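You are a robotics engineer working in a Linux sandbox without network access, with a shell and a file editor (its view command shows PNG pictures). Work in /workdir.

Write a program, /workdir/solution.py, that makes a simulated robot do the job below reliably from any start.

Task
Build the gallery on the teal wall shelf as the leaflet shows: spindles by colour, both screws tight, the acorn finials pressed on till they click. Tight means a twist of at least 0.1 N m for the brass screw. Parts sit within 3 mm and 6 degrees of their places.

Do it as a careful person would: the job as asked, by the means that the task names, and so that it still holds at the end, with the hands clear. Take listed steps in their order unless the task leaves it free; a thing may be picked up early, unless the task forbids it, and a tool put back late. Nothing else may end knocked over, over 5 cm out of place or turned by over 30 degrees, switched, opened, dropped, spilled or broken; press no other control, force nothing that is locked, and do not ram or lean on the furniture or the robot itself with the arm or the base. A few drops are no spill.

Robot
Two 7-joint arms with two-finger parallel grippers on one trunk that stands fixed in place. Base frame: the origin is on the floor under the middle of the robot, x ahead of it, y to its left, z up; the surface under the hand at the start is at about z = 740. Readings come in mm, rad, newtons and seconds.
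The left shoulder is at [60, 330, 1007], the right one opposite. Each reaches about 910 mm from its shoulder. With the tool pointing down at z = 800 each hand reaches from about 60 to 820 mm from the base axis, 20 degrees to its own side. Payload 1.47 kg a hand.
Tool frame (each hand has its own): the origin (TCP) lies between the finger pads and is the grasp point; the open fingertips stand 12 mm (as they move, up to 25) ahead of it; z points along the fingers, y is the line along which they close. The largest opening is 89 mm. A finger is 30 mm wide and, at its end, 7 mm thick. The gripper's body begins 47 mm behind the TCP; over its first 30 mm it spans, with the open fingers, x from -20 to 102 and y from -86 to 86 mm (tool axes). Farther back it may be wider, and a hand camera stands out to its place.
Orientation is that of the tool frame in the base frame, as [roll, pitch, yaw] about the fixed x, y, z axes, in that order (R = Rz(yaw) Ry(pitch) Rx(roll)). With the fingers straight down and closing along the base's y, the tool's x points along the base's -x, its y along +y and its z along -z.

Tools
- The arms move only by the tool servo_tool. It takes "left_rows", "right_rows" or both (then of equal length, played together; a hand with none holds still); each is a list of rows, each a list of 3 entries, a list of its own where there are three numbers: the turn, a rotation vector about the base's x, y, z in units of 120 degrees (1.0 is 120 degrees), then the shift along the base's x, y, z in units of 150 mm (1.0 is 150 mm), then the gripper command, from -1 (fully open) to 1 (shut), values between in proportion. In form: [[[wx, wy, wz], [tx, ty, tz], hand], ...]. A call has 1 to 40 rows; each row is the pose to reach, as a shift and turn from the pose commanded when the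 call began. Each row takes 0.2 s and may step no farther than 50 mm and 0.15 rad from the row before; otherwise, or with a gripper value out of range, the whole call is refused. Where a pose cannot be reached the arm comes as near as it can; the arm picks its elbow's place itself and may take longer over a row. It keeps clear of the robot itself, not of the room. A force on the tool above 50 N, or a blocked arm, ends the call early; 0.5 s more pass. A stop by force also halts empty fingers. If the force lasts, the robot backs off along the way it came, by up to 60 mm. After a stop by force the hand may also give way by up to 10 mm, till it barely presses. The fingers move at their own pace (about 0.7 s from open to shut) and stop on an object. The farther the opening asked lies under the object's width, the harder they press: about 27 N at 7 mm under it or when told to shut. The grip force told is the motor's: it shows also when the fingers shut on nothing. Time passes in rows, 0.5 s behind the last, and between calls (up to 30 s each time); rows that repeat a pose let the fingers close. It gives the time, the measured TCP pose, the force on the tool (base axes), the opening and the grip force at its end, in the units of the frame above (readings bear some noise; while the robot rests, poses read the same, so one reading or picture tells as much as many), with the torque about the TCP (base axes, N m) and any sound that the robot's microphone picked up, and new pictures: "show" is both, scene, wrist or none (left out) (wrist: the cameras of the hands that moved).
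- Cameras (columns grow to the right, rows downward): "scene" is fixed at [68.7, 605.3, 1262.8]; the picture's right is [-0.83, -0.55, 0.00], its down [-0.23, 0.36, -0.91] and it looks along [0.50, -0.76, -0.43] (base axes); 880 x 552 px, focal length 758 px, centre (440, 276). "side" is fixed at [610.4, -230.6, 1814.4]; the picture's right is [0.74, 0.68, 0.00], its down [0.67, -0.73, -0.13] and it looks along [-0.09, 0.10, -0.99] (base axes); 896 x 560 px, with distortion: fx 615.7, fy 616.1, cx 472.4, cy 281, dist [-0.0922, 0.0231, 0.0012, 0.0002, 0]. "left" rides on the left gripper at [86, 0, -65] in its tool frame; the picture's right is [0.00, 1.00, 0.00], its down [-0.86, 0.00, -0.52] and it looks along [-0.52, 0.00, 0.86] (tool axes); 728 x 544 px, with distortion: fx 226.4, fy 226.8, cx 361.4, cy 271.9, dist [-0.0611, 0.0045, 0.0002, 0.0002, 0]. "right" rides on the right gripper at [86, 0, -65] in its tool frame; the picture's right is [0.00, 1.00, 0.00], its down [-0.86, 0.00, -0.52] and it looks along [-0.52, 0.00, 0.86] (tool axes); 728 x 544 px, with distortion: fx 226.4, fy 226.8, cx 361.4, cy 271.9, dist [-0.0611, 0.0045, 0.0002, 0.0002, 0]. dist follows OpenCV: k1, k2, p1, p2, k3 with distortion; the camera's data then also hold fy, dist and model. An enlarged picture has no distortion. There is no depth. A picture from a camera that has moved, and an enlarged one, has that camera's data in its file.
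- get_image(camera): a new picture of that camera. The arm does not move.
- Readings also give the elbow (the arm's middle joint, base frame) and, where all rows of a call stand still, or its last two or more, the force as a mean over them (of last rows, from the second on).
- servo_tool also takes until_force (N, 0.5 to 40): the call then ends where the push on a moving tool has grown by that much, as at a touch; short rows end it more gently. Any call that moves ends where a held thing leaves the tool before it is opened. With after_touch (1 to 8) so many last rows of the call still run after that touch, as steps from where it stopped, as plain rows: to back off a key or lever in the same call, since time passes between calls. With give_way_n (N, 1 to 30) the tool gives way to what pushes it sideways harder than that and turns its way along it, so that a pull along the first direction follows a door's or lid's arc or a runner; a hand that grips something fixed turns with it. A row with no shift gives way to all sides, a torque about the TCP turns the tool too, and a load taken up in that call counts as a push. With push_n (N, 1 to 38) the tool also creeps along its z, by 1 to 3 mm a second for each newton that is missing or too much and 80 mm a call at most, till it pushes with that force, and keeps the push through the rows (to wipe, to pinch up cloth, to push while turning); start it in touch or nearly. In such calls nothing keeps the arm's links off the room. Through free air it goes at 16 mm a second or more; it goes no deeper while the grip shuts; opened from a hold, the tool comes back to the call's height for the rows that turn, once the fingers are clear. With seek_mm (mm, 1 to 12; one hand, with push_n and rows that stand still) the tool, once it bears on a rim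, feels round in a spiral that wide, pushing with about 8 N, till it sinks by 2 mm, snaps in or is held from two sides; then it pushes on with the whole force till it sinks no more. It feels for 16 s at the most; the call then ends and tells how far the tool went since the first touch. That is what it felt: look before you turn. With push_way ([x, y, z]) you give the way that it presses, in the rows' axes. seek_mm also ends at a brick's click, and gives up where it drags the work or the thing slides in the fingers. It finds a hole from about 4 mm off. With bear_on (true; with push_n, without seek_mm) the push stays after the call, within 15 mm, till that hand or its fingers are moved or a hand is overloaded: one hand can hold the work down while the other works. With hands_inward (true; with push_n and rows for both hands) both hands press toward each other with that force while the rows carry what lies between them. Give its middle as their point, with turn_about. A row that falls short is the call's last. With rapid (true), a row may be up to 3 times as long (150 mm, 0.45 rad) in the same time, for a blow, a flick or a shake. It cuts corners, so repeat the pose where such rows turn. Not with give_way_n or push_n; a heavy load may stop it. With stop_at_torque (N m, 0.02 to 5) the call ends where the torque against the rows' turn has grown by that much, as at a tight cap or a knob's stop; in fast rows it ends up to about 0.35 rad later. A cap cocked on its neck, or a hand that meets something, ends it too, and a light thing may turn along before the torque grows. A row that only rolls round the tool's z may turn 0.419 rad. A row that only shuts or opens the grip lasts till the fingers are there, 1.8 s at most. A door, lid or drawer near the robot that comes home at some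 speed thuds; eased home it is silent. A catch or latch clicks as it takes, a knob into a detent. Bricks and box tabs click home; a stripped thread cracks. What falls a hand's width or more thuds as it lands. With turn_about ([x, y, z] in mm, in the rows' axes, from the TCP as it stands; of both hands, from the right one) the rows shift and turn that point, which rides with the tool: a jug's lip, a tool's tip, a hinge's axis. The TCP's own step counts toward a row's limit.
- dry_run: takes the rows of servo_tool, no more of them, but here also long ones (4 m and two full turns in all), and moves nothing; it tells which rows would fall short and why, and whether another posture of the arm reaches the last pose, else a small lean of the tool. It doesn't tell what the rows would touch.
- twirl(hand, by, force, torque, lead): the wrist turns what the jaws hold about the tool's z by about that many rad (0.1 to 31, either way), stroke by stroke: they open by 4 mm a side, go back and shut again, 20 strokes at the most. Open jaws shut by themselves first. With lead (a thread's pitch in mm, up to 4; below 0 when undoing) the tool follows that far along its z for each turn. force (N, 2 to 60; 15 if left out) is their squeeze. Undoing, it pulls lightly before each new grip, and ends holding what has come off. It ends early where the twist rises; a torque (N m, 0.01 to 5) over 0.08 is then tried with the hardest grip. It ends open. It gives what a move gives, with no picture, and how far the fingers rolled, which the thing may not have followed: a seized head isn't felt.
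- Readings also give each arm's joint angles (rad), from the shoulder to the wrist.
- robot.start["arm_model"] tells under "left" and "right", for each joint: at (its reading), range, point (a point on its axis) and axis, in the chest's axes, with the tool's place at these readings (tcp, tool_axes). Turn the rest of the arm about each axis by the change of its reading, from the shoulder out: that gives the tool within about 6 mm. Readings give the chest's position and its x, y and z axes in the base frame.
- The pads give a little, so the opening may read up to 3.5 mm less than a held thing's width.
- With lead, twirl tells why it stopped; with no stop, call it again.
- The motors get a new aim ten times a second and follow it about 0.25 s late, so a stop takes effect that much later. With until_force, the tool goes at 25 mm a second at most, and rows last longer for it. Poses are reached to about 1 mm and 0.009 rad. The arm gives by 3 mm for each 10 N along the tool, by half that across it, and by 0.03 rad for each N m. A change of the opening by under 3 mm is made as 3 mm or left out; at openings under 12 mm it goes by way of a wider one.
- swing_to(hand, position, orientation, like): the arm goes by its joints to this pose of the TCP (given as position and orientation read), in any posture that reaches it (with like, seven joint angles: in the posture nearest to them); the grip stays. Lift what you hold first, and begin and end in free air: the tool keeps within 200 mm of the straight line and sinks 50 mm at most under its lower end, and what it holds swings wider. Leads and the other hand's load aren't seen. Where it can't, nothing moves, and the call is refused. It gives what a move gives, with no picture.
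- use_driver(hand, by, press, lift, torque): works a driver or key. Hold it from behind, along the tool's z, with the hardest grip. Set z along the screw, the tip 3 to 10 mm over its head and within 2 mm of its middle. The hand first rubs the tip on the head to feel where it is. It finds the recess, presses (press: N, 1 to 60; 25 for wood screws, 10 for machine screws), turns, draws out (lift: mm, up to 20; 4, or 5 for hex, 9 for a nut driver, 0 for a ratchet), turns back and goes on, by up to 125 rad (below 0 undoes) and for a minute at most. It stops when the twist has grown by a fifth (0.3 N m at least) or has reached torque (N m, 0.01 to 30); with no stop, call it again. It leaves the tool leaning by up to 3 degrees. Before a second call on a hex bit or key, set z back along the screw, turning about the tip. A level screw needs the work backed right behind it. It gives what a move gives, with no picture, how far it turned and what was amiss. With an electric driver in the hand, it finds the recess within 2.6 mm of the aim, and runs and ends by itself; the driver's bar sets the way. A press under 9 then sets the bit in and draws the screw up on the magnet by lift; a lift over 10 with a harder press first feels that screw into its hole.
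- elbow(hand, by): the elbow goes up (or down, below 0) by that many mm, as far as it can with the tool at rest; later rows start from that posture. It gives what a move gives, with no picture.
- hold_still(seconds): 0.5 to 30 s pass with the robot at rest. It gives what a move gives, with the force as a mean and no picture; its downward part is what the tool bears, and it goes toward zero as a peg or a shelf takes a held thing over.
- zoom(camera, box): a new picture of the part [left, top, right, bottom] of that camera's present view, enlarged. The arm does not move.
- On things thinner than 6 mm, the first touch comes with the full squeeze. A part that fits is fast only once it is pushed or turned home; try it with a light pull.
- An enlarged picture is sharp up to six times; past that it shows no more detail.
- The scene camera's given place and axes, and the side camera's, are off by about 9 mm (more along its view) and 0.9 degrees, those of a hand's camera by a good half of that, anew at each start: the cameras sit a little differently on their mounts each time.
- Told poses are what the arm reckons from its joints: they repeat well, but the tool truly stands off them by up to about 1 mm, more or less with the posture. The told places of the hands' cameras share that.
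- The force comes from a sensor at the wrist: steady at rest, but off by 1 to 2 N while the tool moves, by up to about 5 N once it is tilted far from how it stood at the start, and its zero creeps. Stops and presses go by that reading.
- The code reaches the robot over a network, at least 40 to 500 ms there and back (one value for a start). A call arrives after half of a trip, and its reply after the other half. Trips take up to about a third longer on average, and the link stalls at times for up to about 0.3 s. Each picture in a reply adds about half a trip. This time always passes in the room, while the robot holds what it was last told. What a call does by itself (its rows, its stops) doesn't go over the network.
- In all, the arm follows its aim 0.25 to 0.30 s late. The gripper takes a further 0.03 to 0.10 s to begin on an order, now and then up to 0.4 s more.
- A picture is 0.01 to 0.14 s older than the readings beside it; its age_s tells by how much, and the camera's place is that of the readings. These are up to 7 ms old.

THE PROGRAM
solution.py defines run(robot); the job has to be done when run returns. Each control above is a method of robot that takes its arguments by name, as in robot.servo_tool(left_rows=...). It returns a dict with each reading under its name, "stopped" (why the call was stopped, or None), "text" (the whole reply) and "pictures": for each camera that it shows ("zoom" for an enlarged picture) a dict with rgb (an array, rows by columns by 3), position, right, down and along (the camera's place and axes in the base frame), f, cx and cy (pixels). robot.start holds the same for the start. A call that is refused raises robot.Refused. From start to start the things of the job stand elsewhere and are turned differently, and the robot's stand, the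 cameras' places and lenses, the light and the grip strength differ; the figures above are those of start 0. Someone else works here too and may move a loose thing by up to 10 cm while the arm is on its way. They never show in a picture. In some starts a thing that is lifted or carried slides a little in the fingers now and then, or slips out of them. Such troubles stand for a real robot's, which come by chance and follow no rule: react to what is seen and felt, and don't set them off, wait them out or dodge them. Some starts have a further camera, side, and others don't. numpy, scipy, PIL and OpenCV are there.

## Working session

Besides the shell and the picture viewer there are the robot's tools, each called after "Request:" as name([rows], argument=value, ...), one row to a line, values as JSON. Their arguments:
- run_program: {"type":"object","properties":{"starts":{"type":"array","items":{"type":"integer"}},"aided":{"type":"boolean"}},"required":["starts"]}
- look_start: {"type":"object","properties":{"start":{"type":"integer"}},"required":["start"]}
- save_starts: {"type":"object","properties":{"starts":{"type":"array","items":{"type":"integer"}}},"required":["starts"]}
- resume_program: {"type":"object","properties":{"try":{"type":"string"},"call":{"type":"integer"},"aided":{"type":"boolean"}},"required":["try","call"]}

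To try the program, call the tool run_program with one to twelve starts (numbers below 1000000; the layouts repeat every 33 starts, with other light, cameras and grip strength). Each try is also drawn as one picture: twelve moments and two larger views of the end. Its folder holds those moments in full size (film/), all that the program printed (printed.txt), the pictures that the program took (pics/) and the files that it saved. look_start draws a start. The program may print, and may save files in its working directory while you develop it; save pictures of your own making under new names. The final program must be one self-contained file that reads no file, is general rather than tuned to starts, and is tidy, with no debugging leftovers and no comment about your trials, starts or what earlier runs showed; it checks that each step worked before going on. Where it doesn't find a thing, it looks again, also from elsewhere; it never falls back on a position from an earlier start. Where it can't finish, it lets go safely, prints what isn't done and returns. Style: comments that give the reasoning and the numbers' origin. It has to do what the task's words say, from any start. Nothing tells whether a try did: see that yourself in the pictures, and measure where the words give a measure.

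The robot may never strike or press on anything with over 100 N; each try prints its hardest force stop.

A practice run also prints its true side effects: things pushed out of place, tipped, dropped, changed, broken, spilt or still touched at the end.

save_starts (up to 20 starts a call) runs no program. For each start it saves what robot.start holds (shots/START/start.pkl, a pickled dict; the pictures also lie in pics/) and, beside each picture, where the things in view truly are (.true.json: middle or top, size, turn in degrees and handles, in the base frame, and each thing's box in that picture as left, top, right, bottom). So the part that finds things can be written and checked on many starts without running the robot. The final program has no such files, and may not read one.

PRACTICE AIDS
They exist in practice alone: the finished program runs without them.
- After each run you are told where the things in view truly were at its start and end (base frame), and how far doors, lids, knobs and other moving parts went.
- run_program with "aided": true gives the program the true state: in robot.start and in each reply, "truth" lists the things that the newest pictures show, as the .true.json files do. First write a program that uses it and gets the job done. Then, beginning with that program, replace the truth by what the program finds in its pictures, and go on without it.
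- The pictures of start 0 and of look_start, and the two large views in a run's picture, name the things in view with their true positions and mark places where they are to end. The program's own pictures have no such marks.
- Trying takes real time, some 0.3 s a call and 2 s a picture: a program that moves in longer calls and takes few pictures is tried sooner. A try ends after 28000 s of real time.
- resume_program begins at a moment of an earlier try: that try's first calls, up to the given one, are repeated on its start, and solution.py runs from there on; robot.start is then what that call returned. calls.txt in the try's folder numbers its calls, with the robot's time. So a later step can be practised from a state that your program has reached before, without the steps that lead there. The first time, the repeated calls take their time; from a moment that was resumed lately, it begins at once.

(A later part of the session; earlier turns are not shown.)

```bash
cd /workdir; cat src/f_world.py
```

```text
# ---------------------------------------------------------------------------------------------
# What is where
# ---------------------------------------------------------------------------------------------

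class Kind:
    """A sort of thing: its shape, its colour, how many there are, and how it can rest.

    `rests` gives in degrees each tilt, and the turn about the vertical after which it looks the same again.
    """

    def __init__(self, name, shape, colour, count, rests):
        self.name, self.shape, self.colour, self.count = name, shape, colour, count
        self.rests = [(tilt * DEG, period * DEG) for tilt, period in rests.items()]

    def resting(self, tilt, yaw, place):
        """The pose with the thing's middle over the place and its lowest point at the place's height."""
        pose = frame(rz(yaw) @ ry(tilt))
        middle, lowest = apply(pose, self.shape.middle), apply(pose, self.shape.points)[:, 2].min()
        return shifted(pose, place - np.r_[middle[:2], lowest])


# Colours are log tones after the white balance, as a middle and a spread, read off the parts under
# many lights. The ferrule also rests aslant on the board's edge.
CREAM = (0.02, -0.11, 0.4), (0.08, 0.13, 0.27)
WHITE = (-0.02, 0.04, 0.4), (0.1, 0.15, 0.2)
BRASS = (0.31, -1.12, 0), (0.17, 0.5, 9), (0.03, -0.3, 0.4), (0.15, 0.3, 0.15)
FERRULES = Kind("ferrule", FERRULE, WHITE, 5, {0: 1, 90: 180, 37: 360})
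POSTS = Kind("post", POST, CREAM, 2, {0: 90, 90: 360})
FINIALS = Kind("finial", FINIAL, CREAM, 2, {0: 1, 95: 360, 68: 360, 122: 360})
SCREWS = Kind("screw", SCREW, BRASS, 2, {0: 1, 83: 360, 60: 360, 106: 360})
BLUE = Kind("blue spindle", SPINDLE, ((-0.12, 0.32, 0), (0.17, 0.19, 9)), 2, {0: 1, 90: 360})
ORANGE = Kind("orange spindle", SPINDLE, ((0.52, -0.35, 0), (0.16, 0.15, 9)), 2, {0: 1, 90: 360})
YELLOW = Kind("yellow spindle", SPINDLE, ((0.2, -0.92, 0), (0.13, 0.4, 9)), 1, {0: 1, 90: 360})
SMALL_KINDS = (POSTS, BLUE, ORANGE, YELLOW, FERRULES, FINIALS, SCREWS)
RAILS = Kind("rail", RAIL, ((0.28, -0.4, 0), (0.09, 0.14, 9)), 1, {0: 180})
DRIVERS = Kind("screwdriver", DRIVER, None, 1, {86: 360})
LEAFLETS = Kind("leaflet", LEAFLET, None, 1, {30: 360})
LONG_KINDS = (RAILS, DRIVERS, LEAFLETS)
LIKELY = 1.0  # a merit; a part well seen rates 3 to 7
TABLE_LEDGE = 30.0  # the table's front edge is this far from the board's
NUDGE = 120.0  # someone else may move a thing by 100 mm


def look_alikes(colours):
    """The small kinds that may show one of these colours; the light can make cream and white alike."""
    colours = colours | ({CREAM, WHITE} if colours & {CREAM, WHITE} else set())
    return [kind for kind in SMALL_KINDS if kind.colour in colours]


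class Thing:
    def __init__(self, kind, pose, askew=False):
        self.kind, self.shape, self.pose = kind, kind.shape, pose
        self.askew = askew  # whether it is caught on the rim of a seat, and so may stand at any tilt
        self.share = self.length = self.merit = 0.0  # how much of how long an outline the pictures bear out
        self.seat = None  # where it has been built in
        self.set_aside = False  # whether it has been put down on a spare spot

    @property
    def sure(self):
        """Chance likenesses in wood, shadow and other things bear out up to 0.85 of an outline."""
        return self.share > 0.88 and self.merit > 2 * LIKELY

    @property
    def middle(self):
        return apply(self.pose, self.shape.middle)

    @property
    def core(self):
        return apply(self.pose, self.shape.core)

    @property
    def top(self):
        return apply(self.pose, self.shape.points)[:, 2].max()

    @property
    def solids(self):
        return self.shape.solids.moved(self.pose)


class World:
    """The table, the board, the shelf and the things about them, as far as the pictures have shown them."""

    def __init__(self, shelf):
        self.shelf, self.board, self.things = shelf, None, []
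        self.board_top = shelf[2, 3] - SHELF_HEIGHT
        self.table = self.board_top - BOARD_THICKNESS

    @property
    def fixed(self):
        table = box((250, 1500), (-1500, 1500), (self.table - 200, self.table))
        return table + BOARD.solids.moved(self.board) + SHELF.solids.moved(self.shelf)

    def solids(self, *without):
        return sum((thing.solids for thing in self.things if thing not in without), self.fixed)

    def loose(self, kind):
        return [thing for thing in self.things if thing.kind is kind and thing.seat is None]

    def beyond_board(self, point):
        """How far outside the board's edge the point lies; below 0 over the board."""
        return float((np.abs(apply(inverse(self.board), point)[:2]) - BOARD.high[:2]).max())

    def floors(self, kind, tilt, point):
        """The heights on which a thing with its middle about there could rest at that tilt."""
        beyond, slack = self.beyond_board(point), 0.7 * kind.shape.radius
        if apply(inverse(self.board), point)[0] < BOARD.low[0] - TABLE_LEDGE - slack:
            return []
        if abs(np.sin(2 * tilt)) > 0.4:  # aslant: leaning on the board's edge, its lower end on the table
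            return [self.table] if -slack < beyond < 2 * slack else []
        if tilt == 0 and kind.shape is SPINDLE:  # it hangs in its rack by the collar
            return [self.board_top + 1.2] * (beyond < 0)
        floors = [self.table] * (beyond > -slack) + [self.board_top] * (beyond < slack)
        if tilt > 0 or kind.shape in (FERRULE, FINIAL):  # the others stand only in the holes of blocks and shelf
            fixed = self.fixed
            over = (np.abs(fixed.local(point[None])[:, 0, :2]) < fixed.halves[:, :2]).all(1)
            tops = (fixed.poses[:, 2, 3] + fixed.halves[:, 2])[over]
            floors += [top for top in tops if self.board_top + 5 < top < self.board_top + 30]
        return floors

    def can_rest(self, thing):
        """Whether the pose is a possible one: not inside the board or a block, nor hanging in the air."""
        points = apply(thing.pose, thing.shape.points)
        in_hole = thing.pose[2, 2] > 0.99 and thing.shape in (POST, SPINDLE, SCREW)
        if not in_hole and (self.fixed.distance(thing.core) < -1.5).mean() > 0.15:
            return False
        if points[:, 2].min() > self.table + 5:
            return self.beyond_board(thing.middle) < 4
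        gap = BOARD.solids.moved(self.board).distance(points).min()
        aslant = abs(thing.pose[2, 2] * np.linalg.norm(thing.pose[2, :2])) > 0.2
        return -3.5 < gap < (3.5 if aslant else np.inf)

    @staticmethod
    def spread(thing):
        """How far a first guess at a resting thing may be off: little in height and tilt, unless it leans."""
        aslant = abs(thing.pose[2, 2] * np.linalg.norm(thing.pose[2, :2])) > 0.2 and thing.kind is not LEAFLETS
        return (4, 4, 0.6, 0.1, 0.1, 0.3) if aslant or thing.askew else (4, 4, 0.15, 0.005, 0.005, 0.3)

    def find_board(self, views):
        centre = shifted(self.shelf, -SHELF_HEIGHT * UP)
        guesses = [centre @ frame(rz(yaw), (0, 0, -BOARD_THICKNESS)) for yaw in np.arange(-10, 10.1, 0.5) * DEG]
        _, pose = Plan(views, centre[:3, 3], 560, 3).search(BOARD, guesses, 100, pieces=200)[0]
        for reach in (5, 2):
            pose = fit(BOARD, pose, views, (5, 5, 0.01, 1e-4, 1e-4, 0.02), reach)
        if agreement(BOARD, pose, views, tolerance=0.9)[0] < 0.4:
            raise Trouble("the board was not seen")
        self.board = pose

    def judge(self, thing, views, reach=2.5):
        """Fits the thing to the views and rates it by how much of its outline fits and by its colour."""
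        others = self.solids(thing).near(thing.middle, thing.shape.radius + 100)
        thing.pose = fit(thing.shape, thing.pose, views, self.spread(thing), reach, others=others)
        thing.share, thing.length = agreement(thing.shape, thing.pose, views, others, tolerance=0.42)
        inside, around = self.colour_fit(thing.kind, thing.pose, views, others)
        # Where the outline fits only so-so, it counts against the thing if its colour goes on beyond it.
        colour = max(inside - around * np.clip(12 * (1 - thing.share), 0.5, 2), 0.02 * inside)
        outline = max(thing.share - 0.55, 0.03 * thing.share) * np.sqrt(min(thing.length, 150))
        thing.merit = 1.25 * outline * colour ** 0.7
        log_thing(thing, thing.length, colour)
        return thing

    @staticmethod
    def colour_fit(kind, pose, views, others):
        """How well the kind's colour is found within the outline, and around it."""
        if kind.colour is None:
            return 1.0, 0.0
        core, fits = apply(pose, kind.shape.core), []
        for view in views:
            shown = core[view.shows(core) & ~(view.hand + others).hide(core, view.eye)]
            if len(shown) > 3:
                inside = likeness(sample(view.tone, view.project(shown)[None])[0], kind.colour)
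                pixels = view.project(apply(pose, kind.shape.points))
                ways = rz(np.arange(32) * np.pi / 16)[:, :2, 0]
                halo = pixels[(pixels @ ways.T).argmax(0)] + 3 * view.scale(core[0]) * ways
                halo = np.vstack([halo + share * (np.roll(halo, 1, 0) - halo) for share in (0, 0.25, 0.5, 0.75)])
                lengths = np.tile(np.linalg.norm(halo[:32] - np.roll(halo[:32], 1, 0), axis=1), 4)
                outside = np.average(likeness(sample(view.tone, halo[None])[0], kind.colour), weights=lengths)
                fits.append((np.percentile(inside, 78), outside))
        return max(fits, default=(0.0, 0.0))

    def seeds(self, view, kind):
        """Pixels about which the picture has a patch of this kind's colour."""
        scale = view.f / (view.eye[2] - self.board_top)
        like = likeness(view.tone, kind.colour)
        patch = cv2.GaussianBlur(like, (0, 0), 3 * scale) - 0.7 * cv2.GaussianBlur(like, (0, 0), 12 * scale)
        peaks = (patch >= cv2.dilate(patch, np.ones((int(20 * scale),) * 2))) & (patch > 0.17)
        return np.argwhere(peaks)[:, ::-1].astype(float)

    def identify(self, view, pixel, kinds):
        """The thing of one of these kinds that best explains the picture about that pixel, if any does."""
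        trials = []
        for kind in kinds:
            shape, radius = kind.shape, 0.8 * kind.shape.radius
            for tilt, period in kind.rests:
                rise = apply(kind.resting(tilt, 0, np.zeros(3)), shape.middle)[2]
                for floor in self.floors(kind, tilt, view.onto(pixel[None], self.board_top + rise)[0]):
                    centre = view.onto(pixel[None], floor + rise)[0]
                    plan = Plan([view], centre, radius + 1.3 * shape.radius, 1.0)
                    if plan.strength.max((1, 2)).min() < 0.3:  # every part has clear edges in most directions
                        continue
                    first = kind.resting(tilt, 0, centre - rise * UP)
                    yaws = np.arange(0, period, 4 / min(shape.radius, 30))
                    found = plan.search(shape, [turned(first, yaw * UP, centre) for yaw in yaws], radius, kind.colour)
                    found = [(score, Thing(kind, pose)) for score, pose in found[:12] if score > 0.15]
                    found = [(score, thing) for score, thing in found if self.can_rest(thing)]
                    other_way = [f for f in found if f[1].pose[:2, 2] @ found[0][1].pose[:2, 2] < 0]
                    trials += found[:1] + other_way[:1]
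        judged = [self.judge(thing, [view]) for _, thing in sorted(trials, key=rating, reverse=True)[:6]]
        return max(filter(self.can_rest, judged), key=lambda thing: thing.merit, default=None)

    def find_small(self, views):
        """Adds the small things that the views show for sure and that are not known yet; gives the doubtful ones."""
        seeds = []
        for view, kind in itertools.product(views, SMALL_KINDS):
            pixels = self.seeds(view, kind)
            for pixel, point in zip(pixels, view.onto(pixels, self.board_top)):
                # Steep sights come first, and brass last, for a post's insert looks like a screw's head.
                seeds.append((angle_between(view.eye - point, UP) + 2 * (kind is SCREWS), view, pixel, point, kind))
        tried, doubtful = [], []
        for _, view, pixel, point, kind in sorted(seeds, key=rating):
            known = sum((thing.solids.grown(3) for thing in self.things), view.hand)
            if known.hide(point[None] - 5 * unit(view.eye - point), view.eye)[0]:
                continue
            if any(other is view and np.linalg.norm(point - place) < 8 for other, place in tried):
                continue
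            tried.append((view, point))
            near = {seed[4].colour for seed in seeds if seed[1] is view and np.linalg.norm(seed[3] - point) < 12}
            thing = self.identify(view, pixel, look_alikes(near))
            if thing is not None and self.has_room_for(thing):
                (self.things if thing.sure else doubtful).append(thing)
        return sorted(doubtful, key=lambda thing: -thing.merit)

    def lacks(self, kind):
        return sum(thing.kind is kind for thing in self.things) < kind.count

    def second_look(self, thing, close_up, kinds):
        """What a close-up shows at the place of a thing that is not among the known ones, or None."""
        found = [self.judge(Thing(thing.kind, thing.pose, thing.askew), [close_up]),
                 self.identify(close_up, close_up.project(thing.middle), kinds)]
        best = max(filter(None, found), key=lambda other: other.merit)
        best.set_aside = thing.set_aside
        log('second look', thing.kind.name, thing.middle, '%.1f' % thing.merit, '->', best.kind.name, best.middle, best.pose[:3, 2], '%.1f' % best.merit, np.array(best.debug))
        return best if best.share > 0.68 and best.merit > LIKELY and self.has_room_for(best) else None

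    def has_room_for(self, thing):
        return all((other.solids.distance(thing.core) < 0).mean() < 0.15 for other in self.things)

    def find_long(self, kind, views, centre, radius):
        """Looks for one of the long things within the radius of that place; it replaces the one known."""
        floor = self.table if kind is LEAFLETS else self.board_top
        place = np.r_[centre[:2], floor]
        (tilt, period), = kind.rests
        yaws = np.arange(0, period, 3.5 / kind.shape.radius)
        if kind is LEAFLETS:  # it faces the robot, and the board's long edges must not pass for its foot
            plan = Plan(views, place, radius + kind.shape.radius, 2.5, BOARD.solids.moved(self.board).grown(8))
            yaws = yaws[yaws < np.pi / 2] - np.pi / 4
        else:
            plan = Plan(views, place + 16 * UP, radius + kind.shape.radius, 2.5)
        found = plan.search(kind.shape, [kind.resting(tilt, yaw, place) for yaw in yaws], radius, kind.colour)
        old = self.loose(kind)
        self.things = [thing for thing in self.things if thing not in old]
        # A long thing's sides fit wherever it is slid along them, so it is tried a little to both ends as well.
        along = np.eye(3)[np.argmax(kind.shape.high - kind.shape.low)]
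        poses = [pose @ frame(origin=slide * along) for _, pose in found[:2] for slide in (0, -4, 4)]
        judged = [self.judge(self.judge(Thing(kind, pose), views, 4), views) for pose in poses + [t.pose for t in old]]
        # A short stretch of outline finds a chance likeness almost anywhere.
        evidence = [thing.share * np.sqrt(min(thing.length / 300, 1)) for thing in judged]
        self.things += [judged[np.argmax(evidence)]] if max(evidence) > 0.55 else old

    def in_sight(self, thing, view):
        """The share of the thing that lies in the picture with nothing known in front of it."""
        core = thing.core[self.fixed.distance(thing.core) > 0]
        return float((view.shows(core, 12) & ~(view.hand + self.solids(thing)).hide(core, view.eye)).mean())

    def observe(self, view, enlarge, effort):
        """Checks the loose things that the view takes in, and adds what is new in it.

        Doubts are settled by close-ups, which `enlarge` takes about a place; `effort` limits those of new things.
        """
        def settle(thing, kinds):
            thing = self.second_look(thing, enlarge(thing.middle, thing.shape.radius + 15), kinds)
            self.things += [thing] if thing else []

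        for thing in [thing for thing in self.things if thing.seat is None]:
            sight = self.in_sight(thing, view)
            if thing.kind in LONG_KINDS:
                if sight > 0.3 and self.judge(thing, [view]).share < 0.7:
                    self.find_long(thing.kind, [view], thing.middle, NUDGE)
            elif sight > 0.85 and not self.judge(thing, [view], 4).sure:
                self.things.remove(thing)
                settle(thing, [thing.kind])
        for thing in self.find_small([view]):
            kinds = look_alikes({thing.kind.colour})
            if effort and any(map(self.lacks, kinds)) and self.has_room_for(thing):
                settle(thing, kinds)
                effort -= 1
```

```bash
cd /workdir; cat src/g_plan.py
```

```text
# ---------------------------------------------------------------------------------------------
# Choosing hand and grip
# ---------------------------------------------------------------------------------------------

class Hold:
    """A grip across a part's axis: `width` lies between the pads along the stretch `zone` of that axis.

    `faces` lists in degrees the turns about the axis that give the same grip; a turned part has any.
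    `leans` lists the angles between the fingers and the axis, if only some will do, and `depth` says
    how far within the pads' edges the axis has to get; twice that is as good as can be.
    """

    def __init__(self, width, zone, faces=None, price=0.0, leans=None, depth=2.5):
        self.width, self.zone, self.price, self.only_leans, self.depth = width, zone, price, leans, depth
        self.faces = None if faces is None else np.array(faces) * DEG

    def leans(self, pose):
        """The leans that are worth trying on a part at this pose; one of them has the fingers straight down."""
        plumb = round(angle_between(pose[:3, 2], UP) / DEG)
        return np.unique(self.only_leans or (-30, -15, 0, 15, 30, 45, 60, 68, 75, 90, 105, plumb)) * DEG

    def bases(self, shape, pose):
        """The frames from which `grips` count, one for each way round that the part can be taken."""
        level = np.arctan2(pose[2, 1], pose[2, 0] + 1e-3)
        # When the part lies, only a narrow range of spins is of use, so they are tried more closely.
        step = 15 if abs(pose[2, 2]) > 0.9 else 3.75 if shape is DRIVER else 7.5
        spins = level + np.arange(0, 360, step) * DEG if self.faces is None else self.faces
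        return [pose @ frame(rz(spin)) for spin in spins]

    def squared(self, shape, held):
        """The part's pose in the tool frame once the pads have centred it and laid it flat against them."""
        centre = apply(held, np.mean(self.zone) * UP)
        across = unit(held[1, :3] * (1, 1, 0)) if self.faces is None else np.round(held[1, :3])
        across = held[:3, :3] @ across
        held = turned(held, unit(np.cross(across, EY)) * angle_between(across, EY), centre)
        return shifted(held, -centre[1] * EY)

    @functools.lru_cache(None)
    def grips(self, lean):
        """The costs and tool poses of the grips with the fingers at this lean to the axis, cheapest first."""
        axes, tip = tool_axes(0, lean), finger_tip(self.width)
        across, along = (v.ravel() for v in np.meshgrid(np.arange(-18, 18.1, 1.5), np.arange(-8, 24.1, 0.75)))
        poses = np.tile(frame(axes), (len(across), 1, 1))
        poses[:, :3, 3] = np.mean(self.zone) * UP - np.stack([across, 0 * across, tip - along], 1) @ axes.T
        x, _, z = ((np.linspace(*self.zone, 12)[:, None] * UP - poses[:, None, :3, 3]) @ axes).T
        depth = np.minimum(FINGER_HALF_WIDTH - np.abs(x), np.minimum(tip - z, z - tip + PAD_LENGTH))
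        # The part should lie well inside the pads, but not so deep that the hand is in its way.
        shallow = 1 - np.clip(depth / (2 * self.depth), 0, 1).mean(0)
        costs = self.price + 3 * shallow + 0.015 * np.abs(across) + 0.01 * np.abs(along - 14)
        firm = np.flatnonzero(((depth > 2).mean(0) > 0.1) & (depth.max(0) > self.depth))
        firm = firm[costs[firm].argsort()]
        return costs[firm], poses[firm]


class EndHold(Hold):
    """A grip on both ends of a lying part, for where a wall leaves no room at its side."""

    def bases(self, shape, pose):
        yaws = azimuth(pose[:3, 2]) + np.array([0.5, -0.5]) * np.pi
        return [frame(rz(yaw), apply(pose, shape.middle)) for yaw in yaws if abs(pose[2, 2]) < 0.2]

    def squared(self, shape, held):
        return shifted(held, -apply(held, shape.middle)[1] * EY)


# The first hold of each part is the one in which it is built in; the others only serve to move it.
HOLDS = {
    POST: [Hold(22, (58, 85), faces=(0, 90, 180, 270)), Hold(22, (20, 80), faces=(0, 90, 180, 270))],
    FERRULE: [Hold(22, (0, FERRULE_HEIGHT)), EndHold(FERRULE_HEIGHT, (-4, 8), price=2)],
    SPINDLE: [Hold(18, (44, 52))],
    RAIL: [Hold(24, (0, RAIL_HEIGHT), faces=(90, 270), leans=(30, 38))],  # only so does the camera see an end
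    SCREW: [Hold(10.8, (SHANK, 26)), EndHold(SCREW_LENGTH, (0, 1.5), price=2)],
    FINIAL: [Hold(21.2, (0, 8.7)), EndHold(29, (-3, 0), price=1)],
    DRIVER: [Hold(33, (145, 165), leans=(68, 75), depth=4.5)]}  # the palm must not hide its tip
# The tilts in degrees at which each can be put down. A ferrule let go at under 57 tips onto its face.
LAID_DOWN = {POST: [90], FERRULE: [0, 35, 90], SPINDLE: [90], RAIL: [0], SCREW: [83], FINIAL: [0, 95], DRIVER: []}
SLACK = 4.0  # a side, when the fingers let go


class Seat:
    """A part's place. `entry` is how far over its end position its foot meets the rim; a bare spot has none."""

    def __init__(self, kind, pose, entry=0.0, gap=16.0):
        self.kind, self.pose, self.entry = kind, pose, entry
        self.hover = (entry + gap) * UP  # from where the camera sees foot and rim apart
        # The screw heads and spindle tops that finials and rail go over are narrower than the grip.
        self.floor = apply(pose, kind.shape.points)[:, 2].min() + entry * (kind not in (FINIALS, RAILS))
        self.thing = None
        self.fast = False  # whether its screw is tight or its finial has clicked
        self.checked = False  # whether its part was still seen in place once its neighbours were in

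    @property
    def rim(self):
        return self.pose[:3, 3] + self.entry * UP

    def has(self, pose):
        """Whether a part at this pose is in place. The task allows 3 mm and 6 degrees; one that is
        too high by nearly that much is caught on the rim."""
        if pose is None:
            return False
        shift = apply(pose, self.kind.shape.middle) - apply(self.pose, self.kind.shape.middle)
        return shift[2] < 1.8 and np.linalg.norm(shift) < 3 and angle_between(pose[:3, 2], UP) < 5 * DEG


class Errand:
    """One part's way: the hand, the tool's poses and postures at both ends, and the opening to come with."""

    def __init__(self, arm, thing, hold, cost, pick, place):
        self.arm, self.thing, self.hold, self.cost = arm, thing, hold, cost
        self.pick, self.q_pick, self.opening = pick
        self.seat, self.place, self.q_place = place
        self.held = None  # the part's pose in the tool frame, while the hand has it
        self.measured = False  # whether that has been seen, and not just reckoned


def widened(solids, margin):
    """Grown sideways only, since the fingers have to come close to what a thing rests on."""
    level = np.sqrt(1 - np.minimum(solids.poses[:, 2, :3] ** 2, 1))
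    return Solids(solids.poses, solids.halves + margin * level, solids.drums)


def ways_to_hold(arm, hold, shape, poses, lean, skew, near=None):
    """The bases of the part at these poses that the arm reaches, each with its cost and its pose's index."""
    found = []
    for index, pose in enumerate(poses):
        for base in hold.bases(shape, pose):
            tool = base @ hold.grips(lean)[1][0]
            # The fingers must close nearly level and not point up, and the camera must not be slung under them.
            if abs(tool[2, 1]) < skew and tool[2, 2] < 0.3 and tool[2, 0] > -0.72:
                tilt = np.arctan2(tool[2, 0], -tool[2, 2])
                cost = arm.posture(tool, near, pull=0.06)[1] + max(0.5 * tilt, -1.2 * tilt) + 4 * abs(tool[2, 1])
                cost += 1.5 * sum(np.linalg.norm(snag[:3, 3] - tool[:3, 3]) < 50
                                  and np.linalg.norm(turn_between(snag, tool)) < 20 * DEG for snag in arm.snags)
                found.append((cost, base, index))
    return sorted((way for way in found if way[0] < np.inf), key=rating)


def clearing(top, pose, opening):
    """How far the hand has to rise from this pose to have its fingertips well over that height."""
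    return top + 15 - fingertip_height(pose, opening)


def reachable(arm, pose, lift, solids):
    """A posture for the pose from which the hand can also go straight up, by that lift or more; else None."""
    (q, _), high = arm.posture(pose), shifted(pose, max(lift + 8, 60) * UP)
    if q is not None and arm.link_room(q, solids) > 0 and len(arm.postures(high)):
        return None if arm.follow(pose, high, q) is None else q
    return None


def first_clear(poses, opening, solids):
    """The index of the first pose at which the hand has room, or None."""
    points, gaps = hand_points(opening)
    solids, left = solids.near(apply(poses[0], (20, 0, -90)), 220), np.arange(len(poses))
    while len(left):
        room = solids.distance(apply(poses[left[0]], points)) - gaps
        worst = room.argmin()
        if room[worst] > 0.8:
            return left[0]
        # The same point of the hand rules out most of the other poses at little cost.
        left = left[solids.distance(poses[left, :3, :3] @ points[worst] + poses[left, :3, 3]) - gaps[worst] > 0.81]
    return None


def hidden_share(arm, tool, points, solids):
    """How many of the points the solids or the palm hide from the camera while the hand is at this pose."""
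    hidden = (solids + PALM.grown(4).moved(tool)).hide(points[solids.distance(points) > 0], arm.eye_pose(tool)[:3, 3])
    return hidden.sum() / max(len(hidden), 1)


def best_pick(arm, thing, width, costs, grips, ways, solids):
    """The cheapest grip that has room: its cost, the grip, and the tool's pose, posture and opening."""
    best = np.inf, None, None
    for crowding, gap, margin in ((0, 6, 5), (0.7, 4, 2.5), (2, 2.5, 1), (5, 1.7, -0.3)):
        around = widened(solids, margin) + thing.solids
        for base_cost, base, _ in ways:
            within = base_cost + crowding + costs < best[0]
            i = first_clear(base @ grips[within], width + 2 * gap, around) if within.any() else None
            if i is None:
                continue
            pose = base @ grips[i]
            q = reachable(arm, pose, clearing(thing.top, pose, width + 2 * gap), solids)
            if q is not None:
                hidden = hidden_share(arm, shifted(pose, 25 * UP), thing.core, solids)
                cost = base_cost + crowding + costs[i] + 2 * hidden
                best = min(best, (cost, grips[i], (pose, q, width + 2 * gap)), key=rating)
    return best


def best_place(arm, seats, width, grip, ways, solids):
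    """The cheapest way to bring that grip to one of the seats: its cost, and the seat, pose and posture."""
    best = np.inf, None
    for crowding, margin in ((0, 5), (0.7, 2)):
        around = widened(solids, margin)
        for base_cost, base, index in ways:
            seat, pose = seats[index], base @ grip
            if base_cost + crowding < best[0] and hand_room(pose, width + 2 * SLACK, around) > 0.8:
                shape = seat.kind.shape
                q = reachable(arm, pose, clearing(apply(seat.pose, shape.points)[:, 2].max(), pose, width), solids)
                tool, part = shifted(pose, seat.hover), shifted(seat.pose, seat.hover)
                rim = seat.rim + UP + np.vstack([circle(4, 12), circle(11, 12)])
                blind = hidden_share(arm, tool, rim, solids + shape.solids.moved(part)) * (shape is not RAIL)
                hidden = hidden_share(arm, tool, apply(part, shape.core), solids)
                cost = base_cost + crowding + 3 * hidden + 8 * blind ** 3
                if q is not None and cost < best[0]:
                    best = cost, (seat, pose, q)
    return best


def plan_errand(arms, thing, holds, seats, solids):
    """The cheapest way to take the thing to one of the seats in one grip, or None."""
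    shape, options, best = thing.shape, [], None
    poses = [thing.pose] + [thing.pose @ frame(ry(np.pi), FERRULE_HEIGHT * UP)] * (shape is FERRULE)  # either end up
    for arm, hold, lean in [(arm, hold, lean) for arm in arms for hold in holds for lean in hold.leans(thing.pose)]:
        picks = ways_to_hold(arm, hold, shape, poses, lean, 0.4 if shape is DRIVER else 0.3, arm.joints)
        places = ways_to_hold(arm, hold, shape, [seat.pose for seat in seats], lean, 0.1) if picks else []
        if places:
            costs, grips = hold.grips(lean)
            _, base, index = places[0]
            high = fingertip_height(base @ grips, hold.width) > seats[index].floor + 1.3
            if high.any():
                least = picks[0][0] + costs[high][0] + places[0][0]
                options.append((least, arm, hold, costs[high], grips[high], picks, places))
    for least, arm, hold, costs, grips, picks, places in sorted(options, key=rating):
        if best is not None and least > best.cost:
            break
        pick_cost, grip, pick = best_pick(arm, thing, hold.width, costs, grips, picks, solids)
        if pick is not None:
            place_cost, place = best_place(arm, seats, hold.width, grip, places, solids)
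            if place is not None and (best is None or pick_cost + place_cost < best.cost):
                best = Errand(arm, thing, hold, pick_cost + place_cost, pick, place)
    return best


def spare_seats(world, thing):
    """Poses on a free spot of the board, near the robot, where the thing can be put down and taken anew."""
    grid = np.stack(np.meshgrid(np.arange(-125, 126, 25), np.arange(-350, 351, 25), [BOARD_THICKNESS]), -1)
    spots = apply(world.board, grid.reshape(-1, 3))
    solids = world.solids(thing)
    room = solids.distances(spots + 8 * UP)[solids.poses[:, 2, 3] > world.board_top].min(0) - thing.shape.radius
    spot = spots[(np.linalg.norm(spots[:, :2] - (480, 0), axis=1) / 100 + np.maximum(50 - room, 0) / 8).argmin()]
    return [[Seat(thing.kind, thing.kind.resting(tilt * DEG, yaw, spot))
             for yaw in (np.arange(12) * 30 * DEG if tilt > 0 or thing.shape is RAIL else [0])]
            for tilt in LAID_DOWN[thing.shape]]


def plan(takers, thing, seats, world, arms):
    """An errand for one of the takers: to a seat or, if no good grip serves at both ends, to a spare spot."""
    solids, holds = world.solids(thing), HOLDS[thing.shape]
    direct = plan_errand(takers, thing, holds[:1], seats, solids)
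    if direct is not None and (direct.cost < 6.5 or thing.set_aside):
        return direct
    found = [direct]
    for spots in spare_seats(world, thing):
        while errand := plan_errand(takers, thing, holds, spots, solids):
            rest = errand.seat.pose
            errand.cost += 2.5 + 4 * (thing.shape is FERRULE) * (1 - rest[2, 2])  # on its side it may roll
            found.append(errand)
            if thing.shape is FERRULE and rest[2, 2] > 0.5:
                rest = thing.kind.resting(0, 0, np.r_[rest[:2, 3], world.board_top])
            if not seats or plan_errand(arms, Thing(thing.kind, rest), holds[:1], seats, solids):
                break
            errand.cost += 5  # from there it would have to be set aside once more
            spots.remove(errand.seat)
    return min(filter(None, found), key=lambda errand: errand.cost, default=None)


def plan_tow(arms, ferrule, seats, world):
    """The shortest straight slide that brings a standing ferrule to where a hand can take it."""
    solids, on_board = world.solids(ferrule), ferrule.middle[2] > world.board_top + FERRULE_HEIGHT / 4
    for length, way in itertools.product(range(40, 221, 20), circle(1, 36)):
        swept = ferrule.middle + np.arange(10, length + 1, 5)[:, None, None] * way + circle(11, 12)
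        stays_level = not on_board or world.beyond_board(ferrule.middle + length * way) < -8
        if stays_level and solids.distance(swept.reshape(-1, 3)).min() > 2:
            short_of_it = Thing(FERRULES, shifted(ferrule.pose, (length - 15) * way))
            if plan_errand(arms, short_of_it, HOLDS[FERRULE][:1], seats, solids):
                return length * way
    raise Trouble("a ferrule stands where no hand gets at it")


def leaflet_steps(shelf):
    """The seats in the leaflet's order; within one step the order is free."""
    row, ends = PITCH * np.arange(-2, 3), (-POST_Y, POST_Y)
    post_top = POST_LENGTH - TENON
    rail_top = post_top + RAIL_HEIGHT

    def seats(kinds, ys, z, entry):
        return [Seat(kind, shelf @ frame(origin=(0, y, z)), entry) for kind, y in zip(itertools.cycle(kinds), ys)]

    return [seats([POSTS], ends, -TENON, TENON),
            seats([FERRULES], row, -RECESS, RECESS),
            seats([BLUE, ORANGE, YELLOW, ORANGE], row, FERRULE_HEIGHT - RECESS - SPINDLE_PIN, SPINDLE_PIN),
            seats([RAILS], [0], post_top, 7),
            seats([SCREWS], ends, post_top - THREAD_START, RAIL_HEIGHT + THREAD_START),
            seats([FINIALS], ends, rail_top, SCREW_LENGTH - SHANK)]
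```

```bash
cd /workdir; cat src/i_screws.py src/j_run.py
```

```text
# ---------------------------------------------------------------------------------------------
# The screws: run down by the fingers, tightened with the screwdriver
# ---------------------------------------------------------------------------------------------
# On the 11 mm head the fingers slip at 0.1 to 0.13 N m, too near the twist asked for. The driver
# cannot be gripped from behind as it lies, nor reached so over the far screws. It is held across
# its handle instead and swung like a spanner, for the last part of a turn.

HEAD = SCREW_LENGTH - SHANK
DRIVER_TWIST = 0.15  # N m; the 0.1 that is asked for, and 0.05 for the noise of two readings
HOVER = 40.0  # with the driver's tip this far over a head, the camera sees the two apart
BLADES = 12 * DEG  # the driver rests on one of its handle's flats, with the blades at this angle to the vertical
PLAY = 3 * DEG  # from being in line with the slots, the blades turn this far before they bear


def over_screw(arm, head):
    """The fingers pointing down at the head, tilted only as far as reach demands, the last joint mid-range."""
    for tilt in np.arange(0, 8.1, 0.5) * DEG:
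        axes = tool_axes(azimuth(head - arm.shoulder), tilt)
        q, _ = arm.posture(frame(axes, head - (finger_tip(19) + 8) * axes[:, 2]))
        if q is not None and q[3] > STRETCHED + 0.15:
            q = np.r_[q[:6], 0]
            return arm.forward(q)[0] @ frame(origin=8 * UP), q
    raise Trouble("a screw is out of reach")


def run_down(bench, seats, _):
    """Twirls a screw down with the fingertips until they slip on its head."""
    seat = seats[0]
    arm, solids = bench.arm_for(seat.rim), bench.world.solids()
    pose, q = over_screw(arm, seat.rim)
    arm.set_grip(23)
    arm.go_over(shifted(pose, 20 * UP), q, solids, insist=True)
    # The head has to be on the tool's axis, and the pads begin 1.3 mm above the fingertips, which must
    # therefore skim the rail. A picture gives the one, a touch the other.
    view = arm.look_at(seat.rim, 35)
    pose = shifted(pose, bench.measure_seat(view, Seat(FINIALS, frame(origin=seat.rim), HEAD))[:3, 3] - seat.rim)
    arm.move(shifted(pose, 5 * UP))
    if not arm.line(shifted(pose, -5 * UP), 2, until_force=2.5) or arm.pose[2, 3] > pose[2, 3] + 3:
        raise Trouble("the fingertips did not find the rail")
    log('touch', arm.pose[:3, 3] - pose[:3, 3], yt(pose))
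    pose[2, 3] = arm.pose[2, 3]

    def roll(to, start_height, end_height):
        angles = np.linspace(azimuth((inverse(pose) @ arm.aimed)[:, 0]), to, 14)
        heights = np.linspace(start_height, end_height, 14)
        arm.servo([shifted(pose @ frame(rz(angle)), height * UP) for angle, height in zip(angles, heights)])

    # Six turns of the 1 mm thread take ten strokes of 4 rad, in each of which the head sinks by 0.64 mm.
    # Two more allow for slip; on the seated head the fingers only slide round.
    skim, width = 0.9, HOLDS[SCREW][0].width
    for _ in range(12):
        roll(-2.0, 0.9, skim)
        arm.set_grip(0)
        if arm.opening < width - 2:  # the fingers have ridden up on the head; opened there, they would drag the gallery
            arm.rise(10)
            arm.set_grip(23)
            arm.rise(-9)
            skim = 0
            continue
        if arm.opening < width + 2:
            roll(2.0, skim, skim / 3)
        arm.set_grip(23)
        log('stroke', yaws_of(arm, seat))
    arm.rise(25)
    down = Seat(SCREWS, shifted(seat.pose, (seat.entry - SHANK) * UP), SHANK)
    down.thing = seat.thing
    found = bench.look_into(down, arm)
    if found is None:
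        bench.vacate(seat, None)
    if not down.has(found):
        raise Trouble("a screw does not run down")
    seat.pose, seat.entry, seat.thing.pose = down.pose, down.entry, down.pose


def look_past_driver(errand, radius):
    """Two pictures of the driver's tip and of the thing under it, first to one side and then to the other."""
    arm, start, views = errand.arm, errand.arm.aimed, []
    for aside, back in ((1, 0), (-1, 8)):
        arm.move(shifted(start, aside * (radius + 10) * start[:3, 1] - back * unit(start[:3, 2] * (1, 1, 0))))
        views.append(arm.look_at(apply(arm.pose @ errand.held, -10 * UP), 40))
    return views


def measure_driver(views, held):
    """The driver's pose in the tool frame. It pivots between the pads, so its tip is looked for.

    The camera sees the shank nearly end on. Its edges are those that stay while the ground behind changes.
    """
    grip, eye = apply(held, np.mean(HOLDS[DRIVER][0].zone) * UP), apply(inverse(views[0].tool), views[0].eye)
    shifts = np.stack(np.meshgrid(np.arange(-14, 14.1, 0.25), np.arange(-4, 4.1, 0.25)), -1).reshape(-1, 1, 2)
    tips = held[:3, 3] + shifts @ np.array([np.cross(EY, held[:3, 2]), EY])
    axes = unit(grip - tips)
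    across = unit(np.cross(axes, tips - eye))

    def along(low, high):
        return tips + np.linspace(low, high, 14)[:, None] * axes

    def edge(points, way):
        a, b = (np.array([sample(view.lab, view.project(apply(view.tool, points + side * way))) for view in views])
                for side in (0.55, -0.55))
        return np.minimum(np.linalg.norm(a - b, axis=-1).min(0) / 12, 1).mean(1)

    def flanks(shank):
        return (edge(shank + 2.9 * across, across) + edge(shank - 2.9 * across, across)) / 2

    # The blade that points at the camera stands out from the middle of the end; the two at the sides mark the tip.
    end = edge(tips + np.array([-2.4, -2, -1.6, -1.2, 1.2, 1.6, 2, 2.4])[:, None] * across, np.cross(across, axes))
    # The handle's collar ends more sharply than the tip does, but nothing else is so red.
    band = np.hstack([along(-40, 22) + side * across for side in (-2.5, 2.5)])
    red = np.min([sample(view.tone, view.project(apply(view.tool, band)))[..., 0] for view in views], 0).max(1) > 0.5
    scores = flanks(along(4, 35)) - flanks(along(-25, -5)) + end - red - np.abs(shifts[:, 0]) @ (0.015, 0.07)
    tip = tips[scores.argmax(), 0]
    log('driver', '%.2f %.2f' % (scores.max(), scores[np.linalg.norm(tips[:, 0] - tip, axis=1) > 2.5].max()), tip, shifts[scores.argmax(), 0])
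    return frame(turn(np.cross(held[:3, 2], unit(grip - tip))) @ held[:3, :3], tip)


def find_cross(views, seat, others):
    """The middle of the top of a screw's head, and the azimuth of its cross."""
    spread = 1, 1, 0.1, 0.005, 0.005, 0.01
    poses = [fit(SCREW, shifted(seat.pose, way), views, spread, 1.2, others=others, pivot=seat.rim)
             for way in (0 * UP, *circle(1.5, 6), *circle(3, 10), *circle(4.5, 14))]
    share, pose = max(((agreement(SCREW, pose, views, others, 0.17)[0], pose) for pose in poses), key=rating)
    log('head', share, pose[:3, 3] - seat.pose[:3, 3])
    if share < 0.6:
        raise Trouble("a screw's head is not down on the rail")
    top = apply(pose, SCREW_LENGTH * UP)
    # The four slots notch the head's flat top out to a radius of 3.5 mm.
    slots, face = (np.mean([sample(view.lab, view.project(top + circle(r, 96))[None])[0]
                            for r in radii for view in views], 0) for radii in ((3.1, 3.35), (4.0, 4.2)))
    return top, np.angle(np.linalg.norm(slots - face, axis=1) @ np.exp(8j * np.pi * np.arange(96) / 96)) / 4


def plan_swing(arm, held, top, flanks, solids):
    """The easiest swing that takes the blades through one of the azimuths `flanks`.

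    Gives the driver's azimuth at its start, its size, and the arm's posture to start from.
    """
    best = np.inf, None
    sizes = (18, 22, 0), (12, 18, 1), (8, 14, 2.5), (25, 12, 3)  # degrees before and beyond the flank, and a price
    for (before, beyond, price), flank in itertools.product(sizes, flanks):
        start, size = flank + before * DEG, (before + beyond) * DEG
        poses = [frame(rz(angle), top) @ inverse(held) for angle in np.linspace(start, start - size, 5)]
        postures, tried = arm.postures(poses[0]), []
        costs = price + arm.strain(postures) + 0.1 * np.linalg.norm(postures - arm.joints, axis=1)
        for cost, q in sorted(zip(costs, postures), key=rating):
            if cost < best[0] and all(np.abs(q - other).max() > 0.3 for other in tried):
                tried.append(q)
                path = [q]
                for a, b in zip(poses, poses[1:]):
                    path.append(None if path[-1] is None else arm.follow(a, b, path[-1]))
                if all(q is not None and q[3] > STRETCHED + 0.2 and arm.link_room(q, solids) > 0 for q in path):
                    cost += np.ptp(arm.strain(path)) + 0.5 * np.linalg.norm(np.diff(path, axis=0), axis=1).sum()
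                    best = min(best, (cost, (start, size, q)), key=rating)
    if best[1] is None:
        raise Trouble("the arm has no room to swing the screwdriver")
    log('swing', '%.1f %.0f %.0f' % (best[0], best[1][0] / DEG, best[1][1] / DEG), best[1][2])
    return best[1]


def tighten(bench, errand, seat):
    """Turns a finger-tight screw on with the driver, which the errand's hand holds, until it feels the twist."""
    arm, solids = errand.arm, bench.world.solids()
    rail = next(thing for thing in bench.world.things if thing.kind is RAILS)

    def with_tip_at(point, angle):
        return frame(rz(angle), point) @ inverse(errand.held)

    def look_from_start(top, flanks):
        angle, size, q = plan_swing(arm, errand.held, top, flanks, solids)
        arm.go_over(with_tip_at(top + HOVER * UP, angle), q, solids, insist=True)
        views = look_past_driver(errand, 5)
        errand.held = measure_driver(views, errand.held)
        top, cross = find_cross(views, seat, rail.solids)
        log('CROSS', cross / DEG, yaws_of(arm, seat))
        return angle, size, top, cross

    def swing(by, **options):
        """Swings about the tip and gives the twist at rest; in motion the reading is up to 0.1 N m off."""
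        start, count = arm.aimed, int(abs(by) / 0.05) + 1
        tip = (start @ errand.held)[:3, 3]
        arm.servo([turned(start, by * share * UP, tip) for share in np.arange(1, count + 1) / count], **options)
        log('swung', arm.reply['stopped'], (arm.pose @ errand.held)[:3, 3] - top)
        arm.call("hold_still", seconds=1.5)
        log('twist', arm.value('ft_torque'), arm.value('wrist_force'))
        return arm.value("ft_torque")[2]

    def draw_out(unloaded):
        """Lifts the tip out of the recess. If it sticks, the gallery comes along and adds 2 N; then it is rocked."""
        start = arm.pose
        tip = (start @ errand.held)[:3, 3]
        for rock in np.array([0, 4, 8, 12]) * DEG:
            arm.servo([turned(shifted(start, 0.5 * i * UP), rock * np.sin(i * np.pi / 3) * UP, tip) for i in range(13)])
            arm.call("hold_still", seconds=1)
            log('drawn out', arm.value("wrist_force")[2] - unloaded)
            if arm.value("wrist_force")[2] > unloaded - 1.3:
                break
            arm.line(start, 2, until_force=6)
        arm.rise(HOVER - 9)

    _, _, top, cross = look_from_start(seat.rim + HEAD * UP, np.arange(12) * 30 * DEG)
    for blades in BLADES + np.array([0, 0, 30, -30, 15, -15, 45]) * DEG:  # the handle may have rolled to another flat
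        angle, size, top, cross = look_from_start(top, cross - blades - PLAY + np.arange(4) * np.pi / 2)
        arm.move(with_tip_at(top + HOVER / 2 * UP, angle), 10)
        arm.move(with_tip_at(top + 4 * UP, angle), 6)
        unloaded = arm.value("wrist_force")[2]
        arm.line(with_tip_at(top - 12 * UP, angle), 2, until_force=4)
        log('tip at', (arm.pose @ errand.held)[:3, 3] - top)
        arm.line(shifted(arm.aimed, -4 * UP))  # the arm's give makes this 6 N, which keeps the tip in the recess
        # A tip that still bore on the slots would lift the gallery, whose posts stand loose in the shelf.
        # Five degrees back it is free in its play, which also gives the sensor's zero.
        twist = swing(-size, stop_at_torque=0.5) - swing(5 * DEG)
        draw_out(unloaded)
        log('TWIST', twist, yaws_of(arm, seat))
        if twist > DRIVER_TWIST:
            seat.fast = True
            return
    raise Trouble("the screwdriver does not get a screw tight")


# ---------------------------------------------------------------------------------------------
# The job
# ---------------------------------------------------------------------------------------------

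PATIENCE = 10  # rounds without progress before a chore is given up


def fetch(bench, seats, setbacks):
    """Brings one part to one of these seats."""
    try:
        with bench.holding(seats, setbacks) as errand:
            bench.insert(errand)
    except NoGrip:
        standing = [thing for thing in bench.world.loose(FERRULES) if abs(thing.pose[2, 2]) > 0.95]
        if seats[0].kind is not FERRULES or not standing:
            raise
        tow(bench, standing[len(setbacks) % len(standing)], seats, setbacks)


def tow(bench, ferrule, seats, setbacks):
    """Slides a ferrule out from behind the backboard, with the screwdriver's tip in its bore."""
    slide, solids = plan_tow(bench.arms, ferrule, seats, bench.world), bench.world.solids(ferrule)
    hook = Seat(DRIVERS, frame(origin=ferrule.middle - 3 * UP), FERRULE_HEIGHT / 2 + 3, 80)  # over the backboard
    log('TOW', ferrule.middle, slide)
    with bench.holding([hook], setbacks) as errand:
        arm = errand.arm
        arm.go_over(shifted(tool_for(hook.pose, DRIVER, errand.held, errand.place), hook.hover), errand.q_place, solids)
        views = look_past_driver(errand, 11)
        errand.held = measure_driver(views, errand.held)
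        guesses = [(0, shifted(ferrule.pose, way)) for way in (0 * UP, *circle(4, 6))]
        spread = 2, 2, 0.2, 0.005, 0.005, 0.01
        share, pose = max((best_fit(FERRULE, guesses, view, spread, solids, tolerance=0.45, reach=2.5)
                           for view in views), key=rating)
        log('ferrule', share, pose[:3, 3] - ferrule.pose[:3, 3])
        if share < 0.6:
            raise Trouble("the ferrule is not under the screwdriver")
        goal = tool_for(shifted(hook.pose, pose[:3, 3] - ferrule.pose[:3, 3]), DRIVER, errand.held, arm.aimed)
        arm.move(shifted(goal, hook.hover))
        arm.move(shifted(goal, (hook.entry + 3) * UP), 6)
        if feel_in(arm, shifted(goal, 3 * UP), 2.5, range(0, 60, 12)) > SEATED:
            raise Trouble("the screwdriver's tip does not go into the ferrule")
        start = arm.pose
        arm.line(shifted(start, slide), 6, until_force=6)
        ferrule.pose = shifted(pose, (arm.pose[:3, 3] - start[:3, 3]) * (1, 1, 0))
        log('towed', arm.pose[:3, 3] - start[:3, 3], arm.reply['stopped'])
        arm.rise(15, 3)
    bench.look_about(ferrule.middle, 200)


def review(bench, seats, _):
    """Looks along the spindles once more before the rail shuts them in."""
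    arm = bench.face(seats[len(seats) // 2])
    for seat in seats:
        bench.confirm(seat, arm)
        seat.checked = True


def use_driver(bench, seats, setbacks):
    with bench.holding([Seat(DRIVERS, frame(origin=seats[0].rim + UP), HEAD, HOVER - HEAD)], setbacks) as errand:
        for seat in seats:
            tighten(bench, errand, seat)
    bench.inspect(errand)


def return_driver(bench, seats, setbacks):
    """Takes the screwdriver up only to put it back, after it has slipped out or rolled away."""
    with bench.holding(seats, setbacks) as errand:
        pass
    bench.inspect(errand)


def press_home(bench, seats, _):
    """Presses on the tip of a finial that slid in the fingers before it clicked."""
    seat, solids = seats[0], bench.world.solids()
    tip = apply(seat.pose, FINIAL.high * UP)
    arm = bench.arm_for(tip)
    pose, q = over_screw(arm, tip)
    arm.set_grip(35)
    arm.go_over(shifted(pose, 20 * UP), q, solids)
    seen = bench.measure_seat(arm.look_at(seat.rim, 45), seat, seat.thing.solids.grown(0.5))
    pose, clicks = shifted(pose, seen[:3, 3] - seat.pose[:3, 3]), arm.clicks
    arm.set_grip(0)
    arm.move(shifted(pose, 10 * UP))
    if arm.line(shifted(pose, -3 * UP), 2, until_force=4):
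        arm.press(FINIAL_PRESS + 4)
    log('pressed', arm.pose[:3, 3] - pose[:3, 3], arm.value('wrist_force'), arm.reply.get('heard'))
    seat.fast = arm.clicks > clicks
    arm.rise(20)
    arm.set_grip(35)
    if not seat.fast:
        bench.confirm(seat, arm)
        raise Trouble("a finial does not click")


def chores(bench):
    """What is still to do, in its order: the words for it, the function that does it, and the seats concerned."""
    if not bench.steps:
        return [("find the shelf and the parts", lambda bench, _, setbacks: bench.get_ready(setbacks), [None])]
    posts, ferrules, spindles, rail, screws, finials = bench.steps
    home, drivers = bench.homes.get(DRIVERS), bench.world.loose(DRIVERS)
    astray = home is not None and all(furthest_move(DRIVER, home, driver.pose) > 35 for driver in drivers)

    def empty(seats):
        return [seat for seat in seats if seat.thing is None]

    return [chore for chore in (
        ("put in the posts", fetch, empty(posts)),
        ("put in the ferrules", fetch, empty(ferrules)),
        ("put in the spindles", fetch, empty(spindles)),
        ("check the spindles", review, [seat for seat in spindles if not seat.checked]),
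        ("put on the rail", fetch, empty(rail)),
        ("put in the screws", fetch, empty(screws)),
        ("run the screws down", run_down, [seat for seat in screws if seat.entry != SHANK]),
        ("tighten the screws with the screwdriver", use_driver, [seat for seat in screws if not seat.fast]),
        ("put the screwdriver back", return_driver, [Seat(DRIVERS, home)] if astray else []),
        ("put on the finials", fetch, empty(finials)),
        ("press the finials till they click", press_home, [seat for seat in finials if not seat.fast])) if chore[2]]


def build(bench):
    """Does the first open chore over and over. A setback can reopen an earlier one, which then comes first."""
    setbacks, rounds, least, given_up = [], 0, None, []
    while to_do := [chore for chore in chores(bench) if chore[1] not in given_up]:
        left = bool(not bench.steps), sum(len(seats) for _, _, seats in to_do)
        if least is None or left < least:
            setbacks, rounds, least = [], 0, left
        for arm in bench.arms:
            arm.snags, arm.tried = (arm.snags + arm.tried if setbacks else []), []
        _, do, seats = to_do[0]
        if rounds == PATIENCE:
            if do not in (use_driver, return_driver):  # finger-tight is about the twist asked for
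                return
            given_up, least = given_up + [do], None
            continue
        rounds += 1
        checkpoint(bench)
        try:
            if bench.shelf_in_doubt:
                bench.shelf_in_doubt = False
                bench.follow_shelf()
            do(bench, seats, setbacks)
        except (Trouble, ValueError) as trouble:  # a fit to a picture that shows nothing can fail by its numbers
            log('TROUBLE', trouble, last_error(trouble))
            print(f"Setback: {trouble}")
            setbacks.append(bench.focus)
            for arm in bench.arms:
                arm.aim = arm.told_pose


def run(robot):
    bench = Bench(robot)
    try:
        build(bench)
    finally:
        checkpoint(bench)
        for arm in bench.arms:
            with contextlib.suppress(Trouble):
                arm.park(bench.world.solids() if bench.steps else unknown_ground())
        left = [words for words, _, _ in chores(bench)]
        print("Not done: " + "; ".join(left) + "." if left else "The gallery is built.")
```

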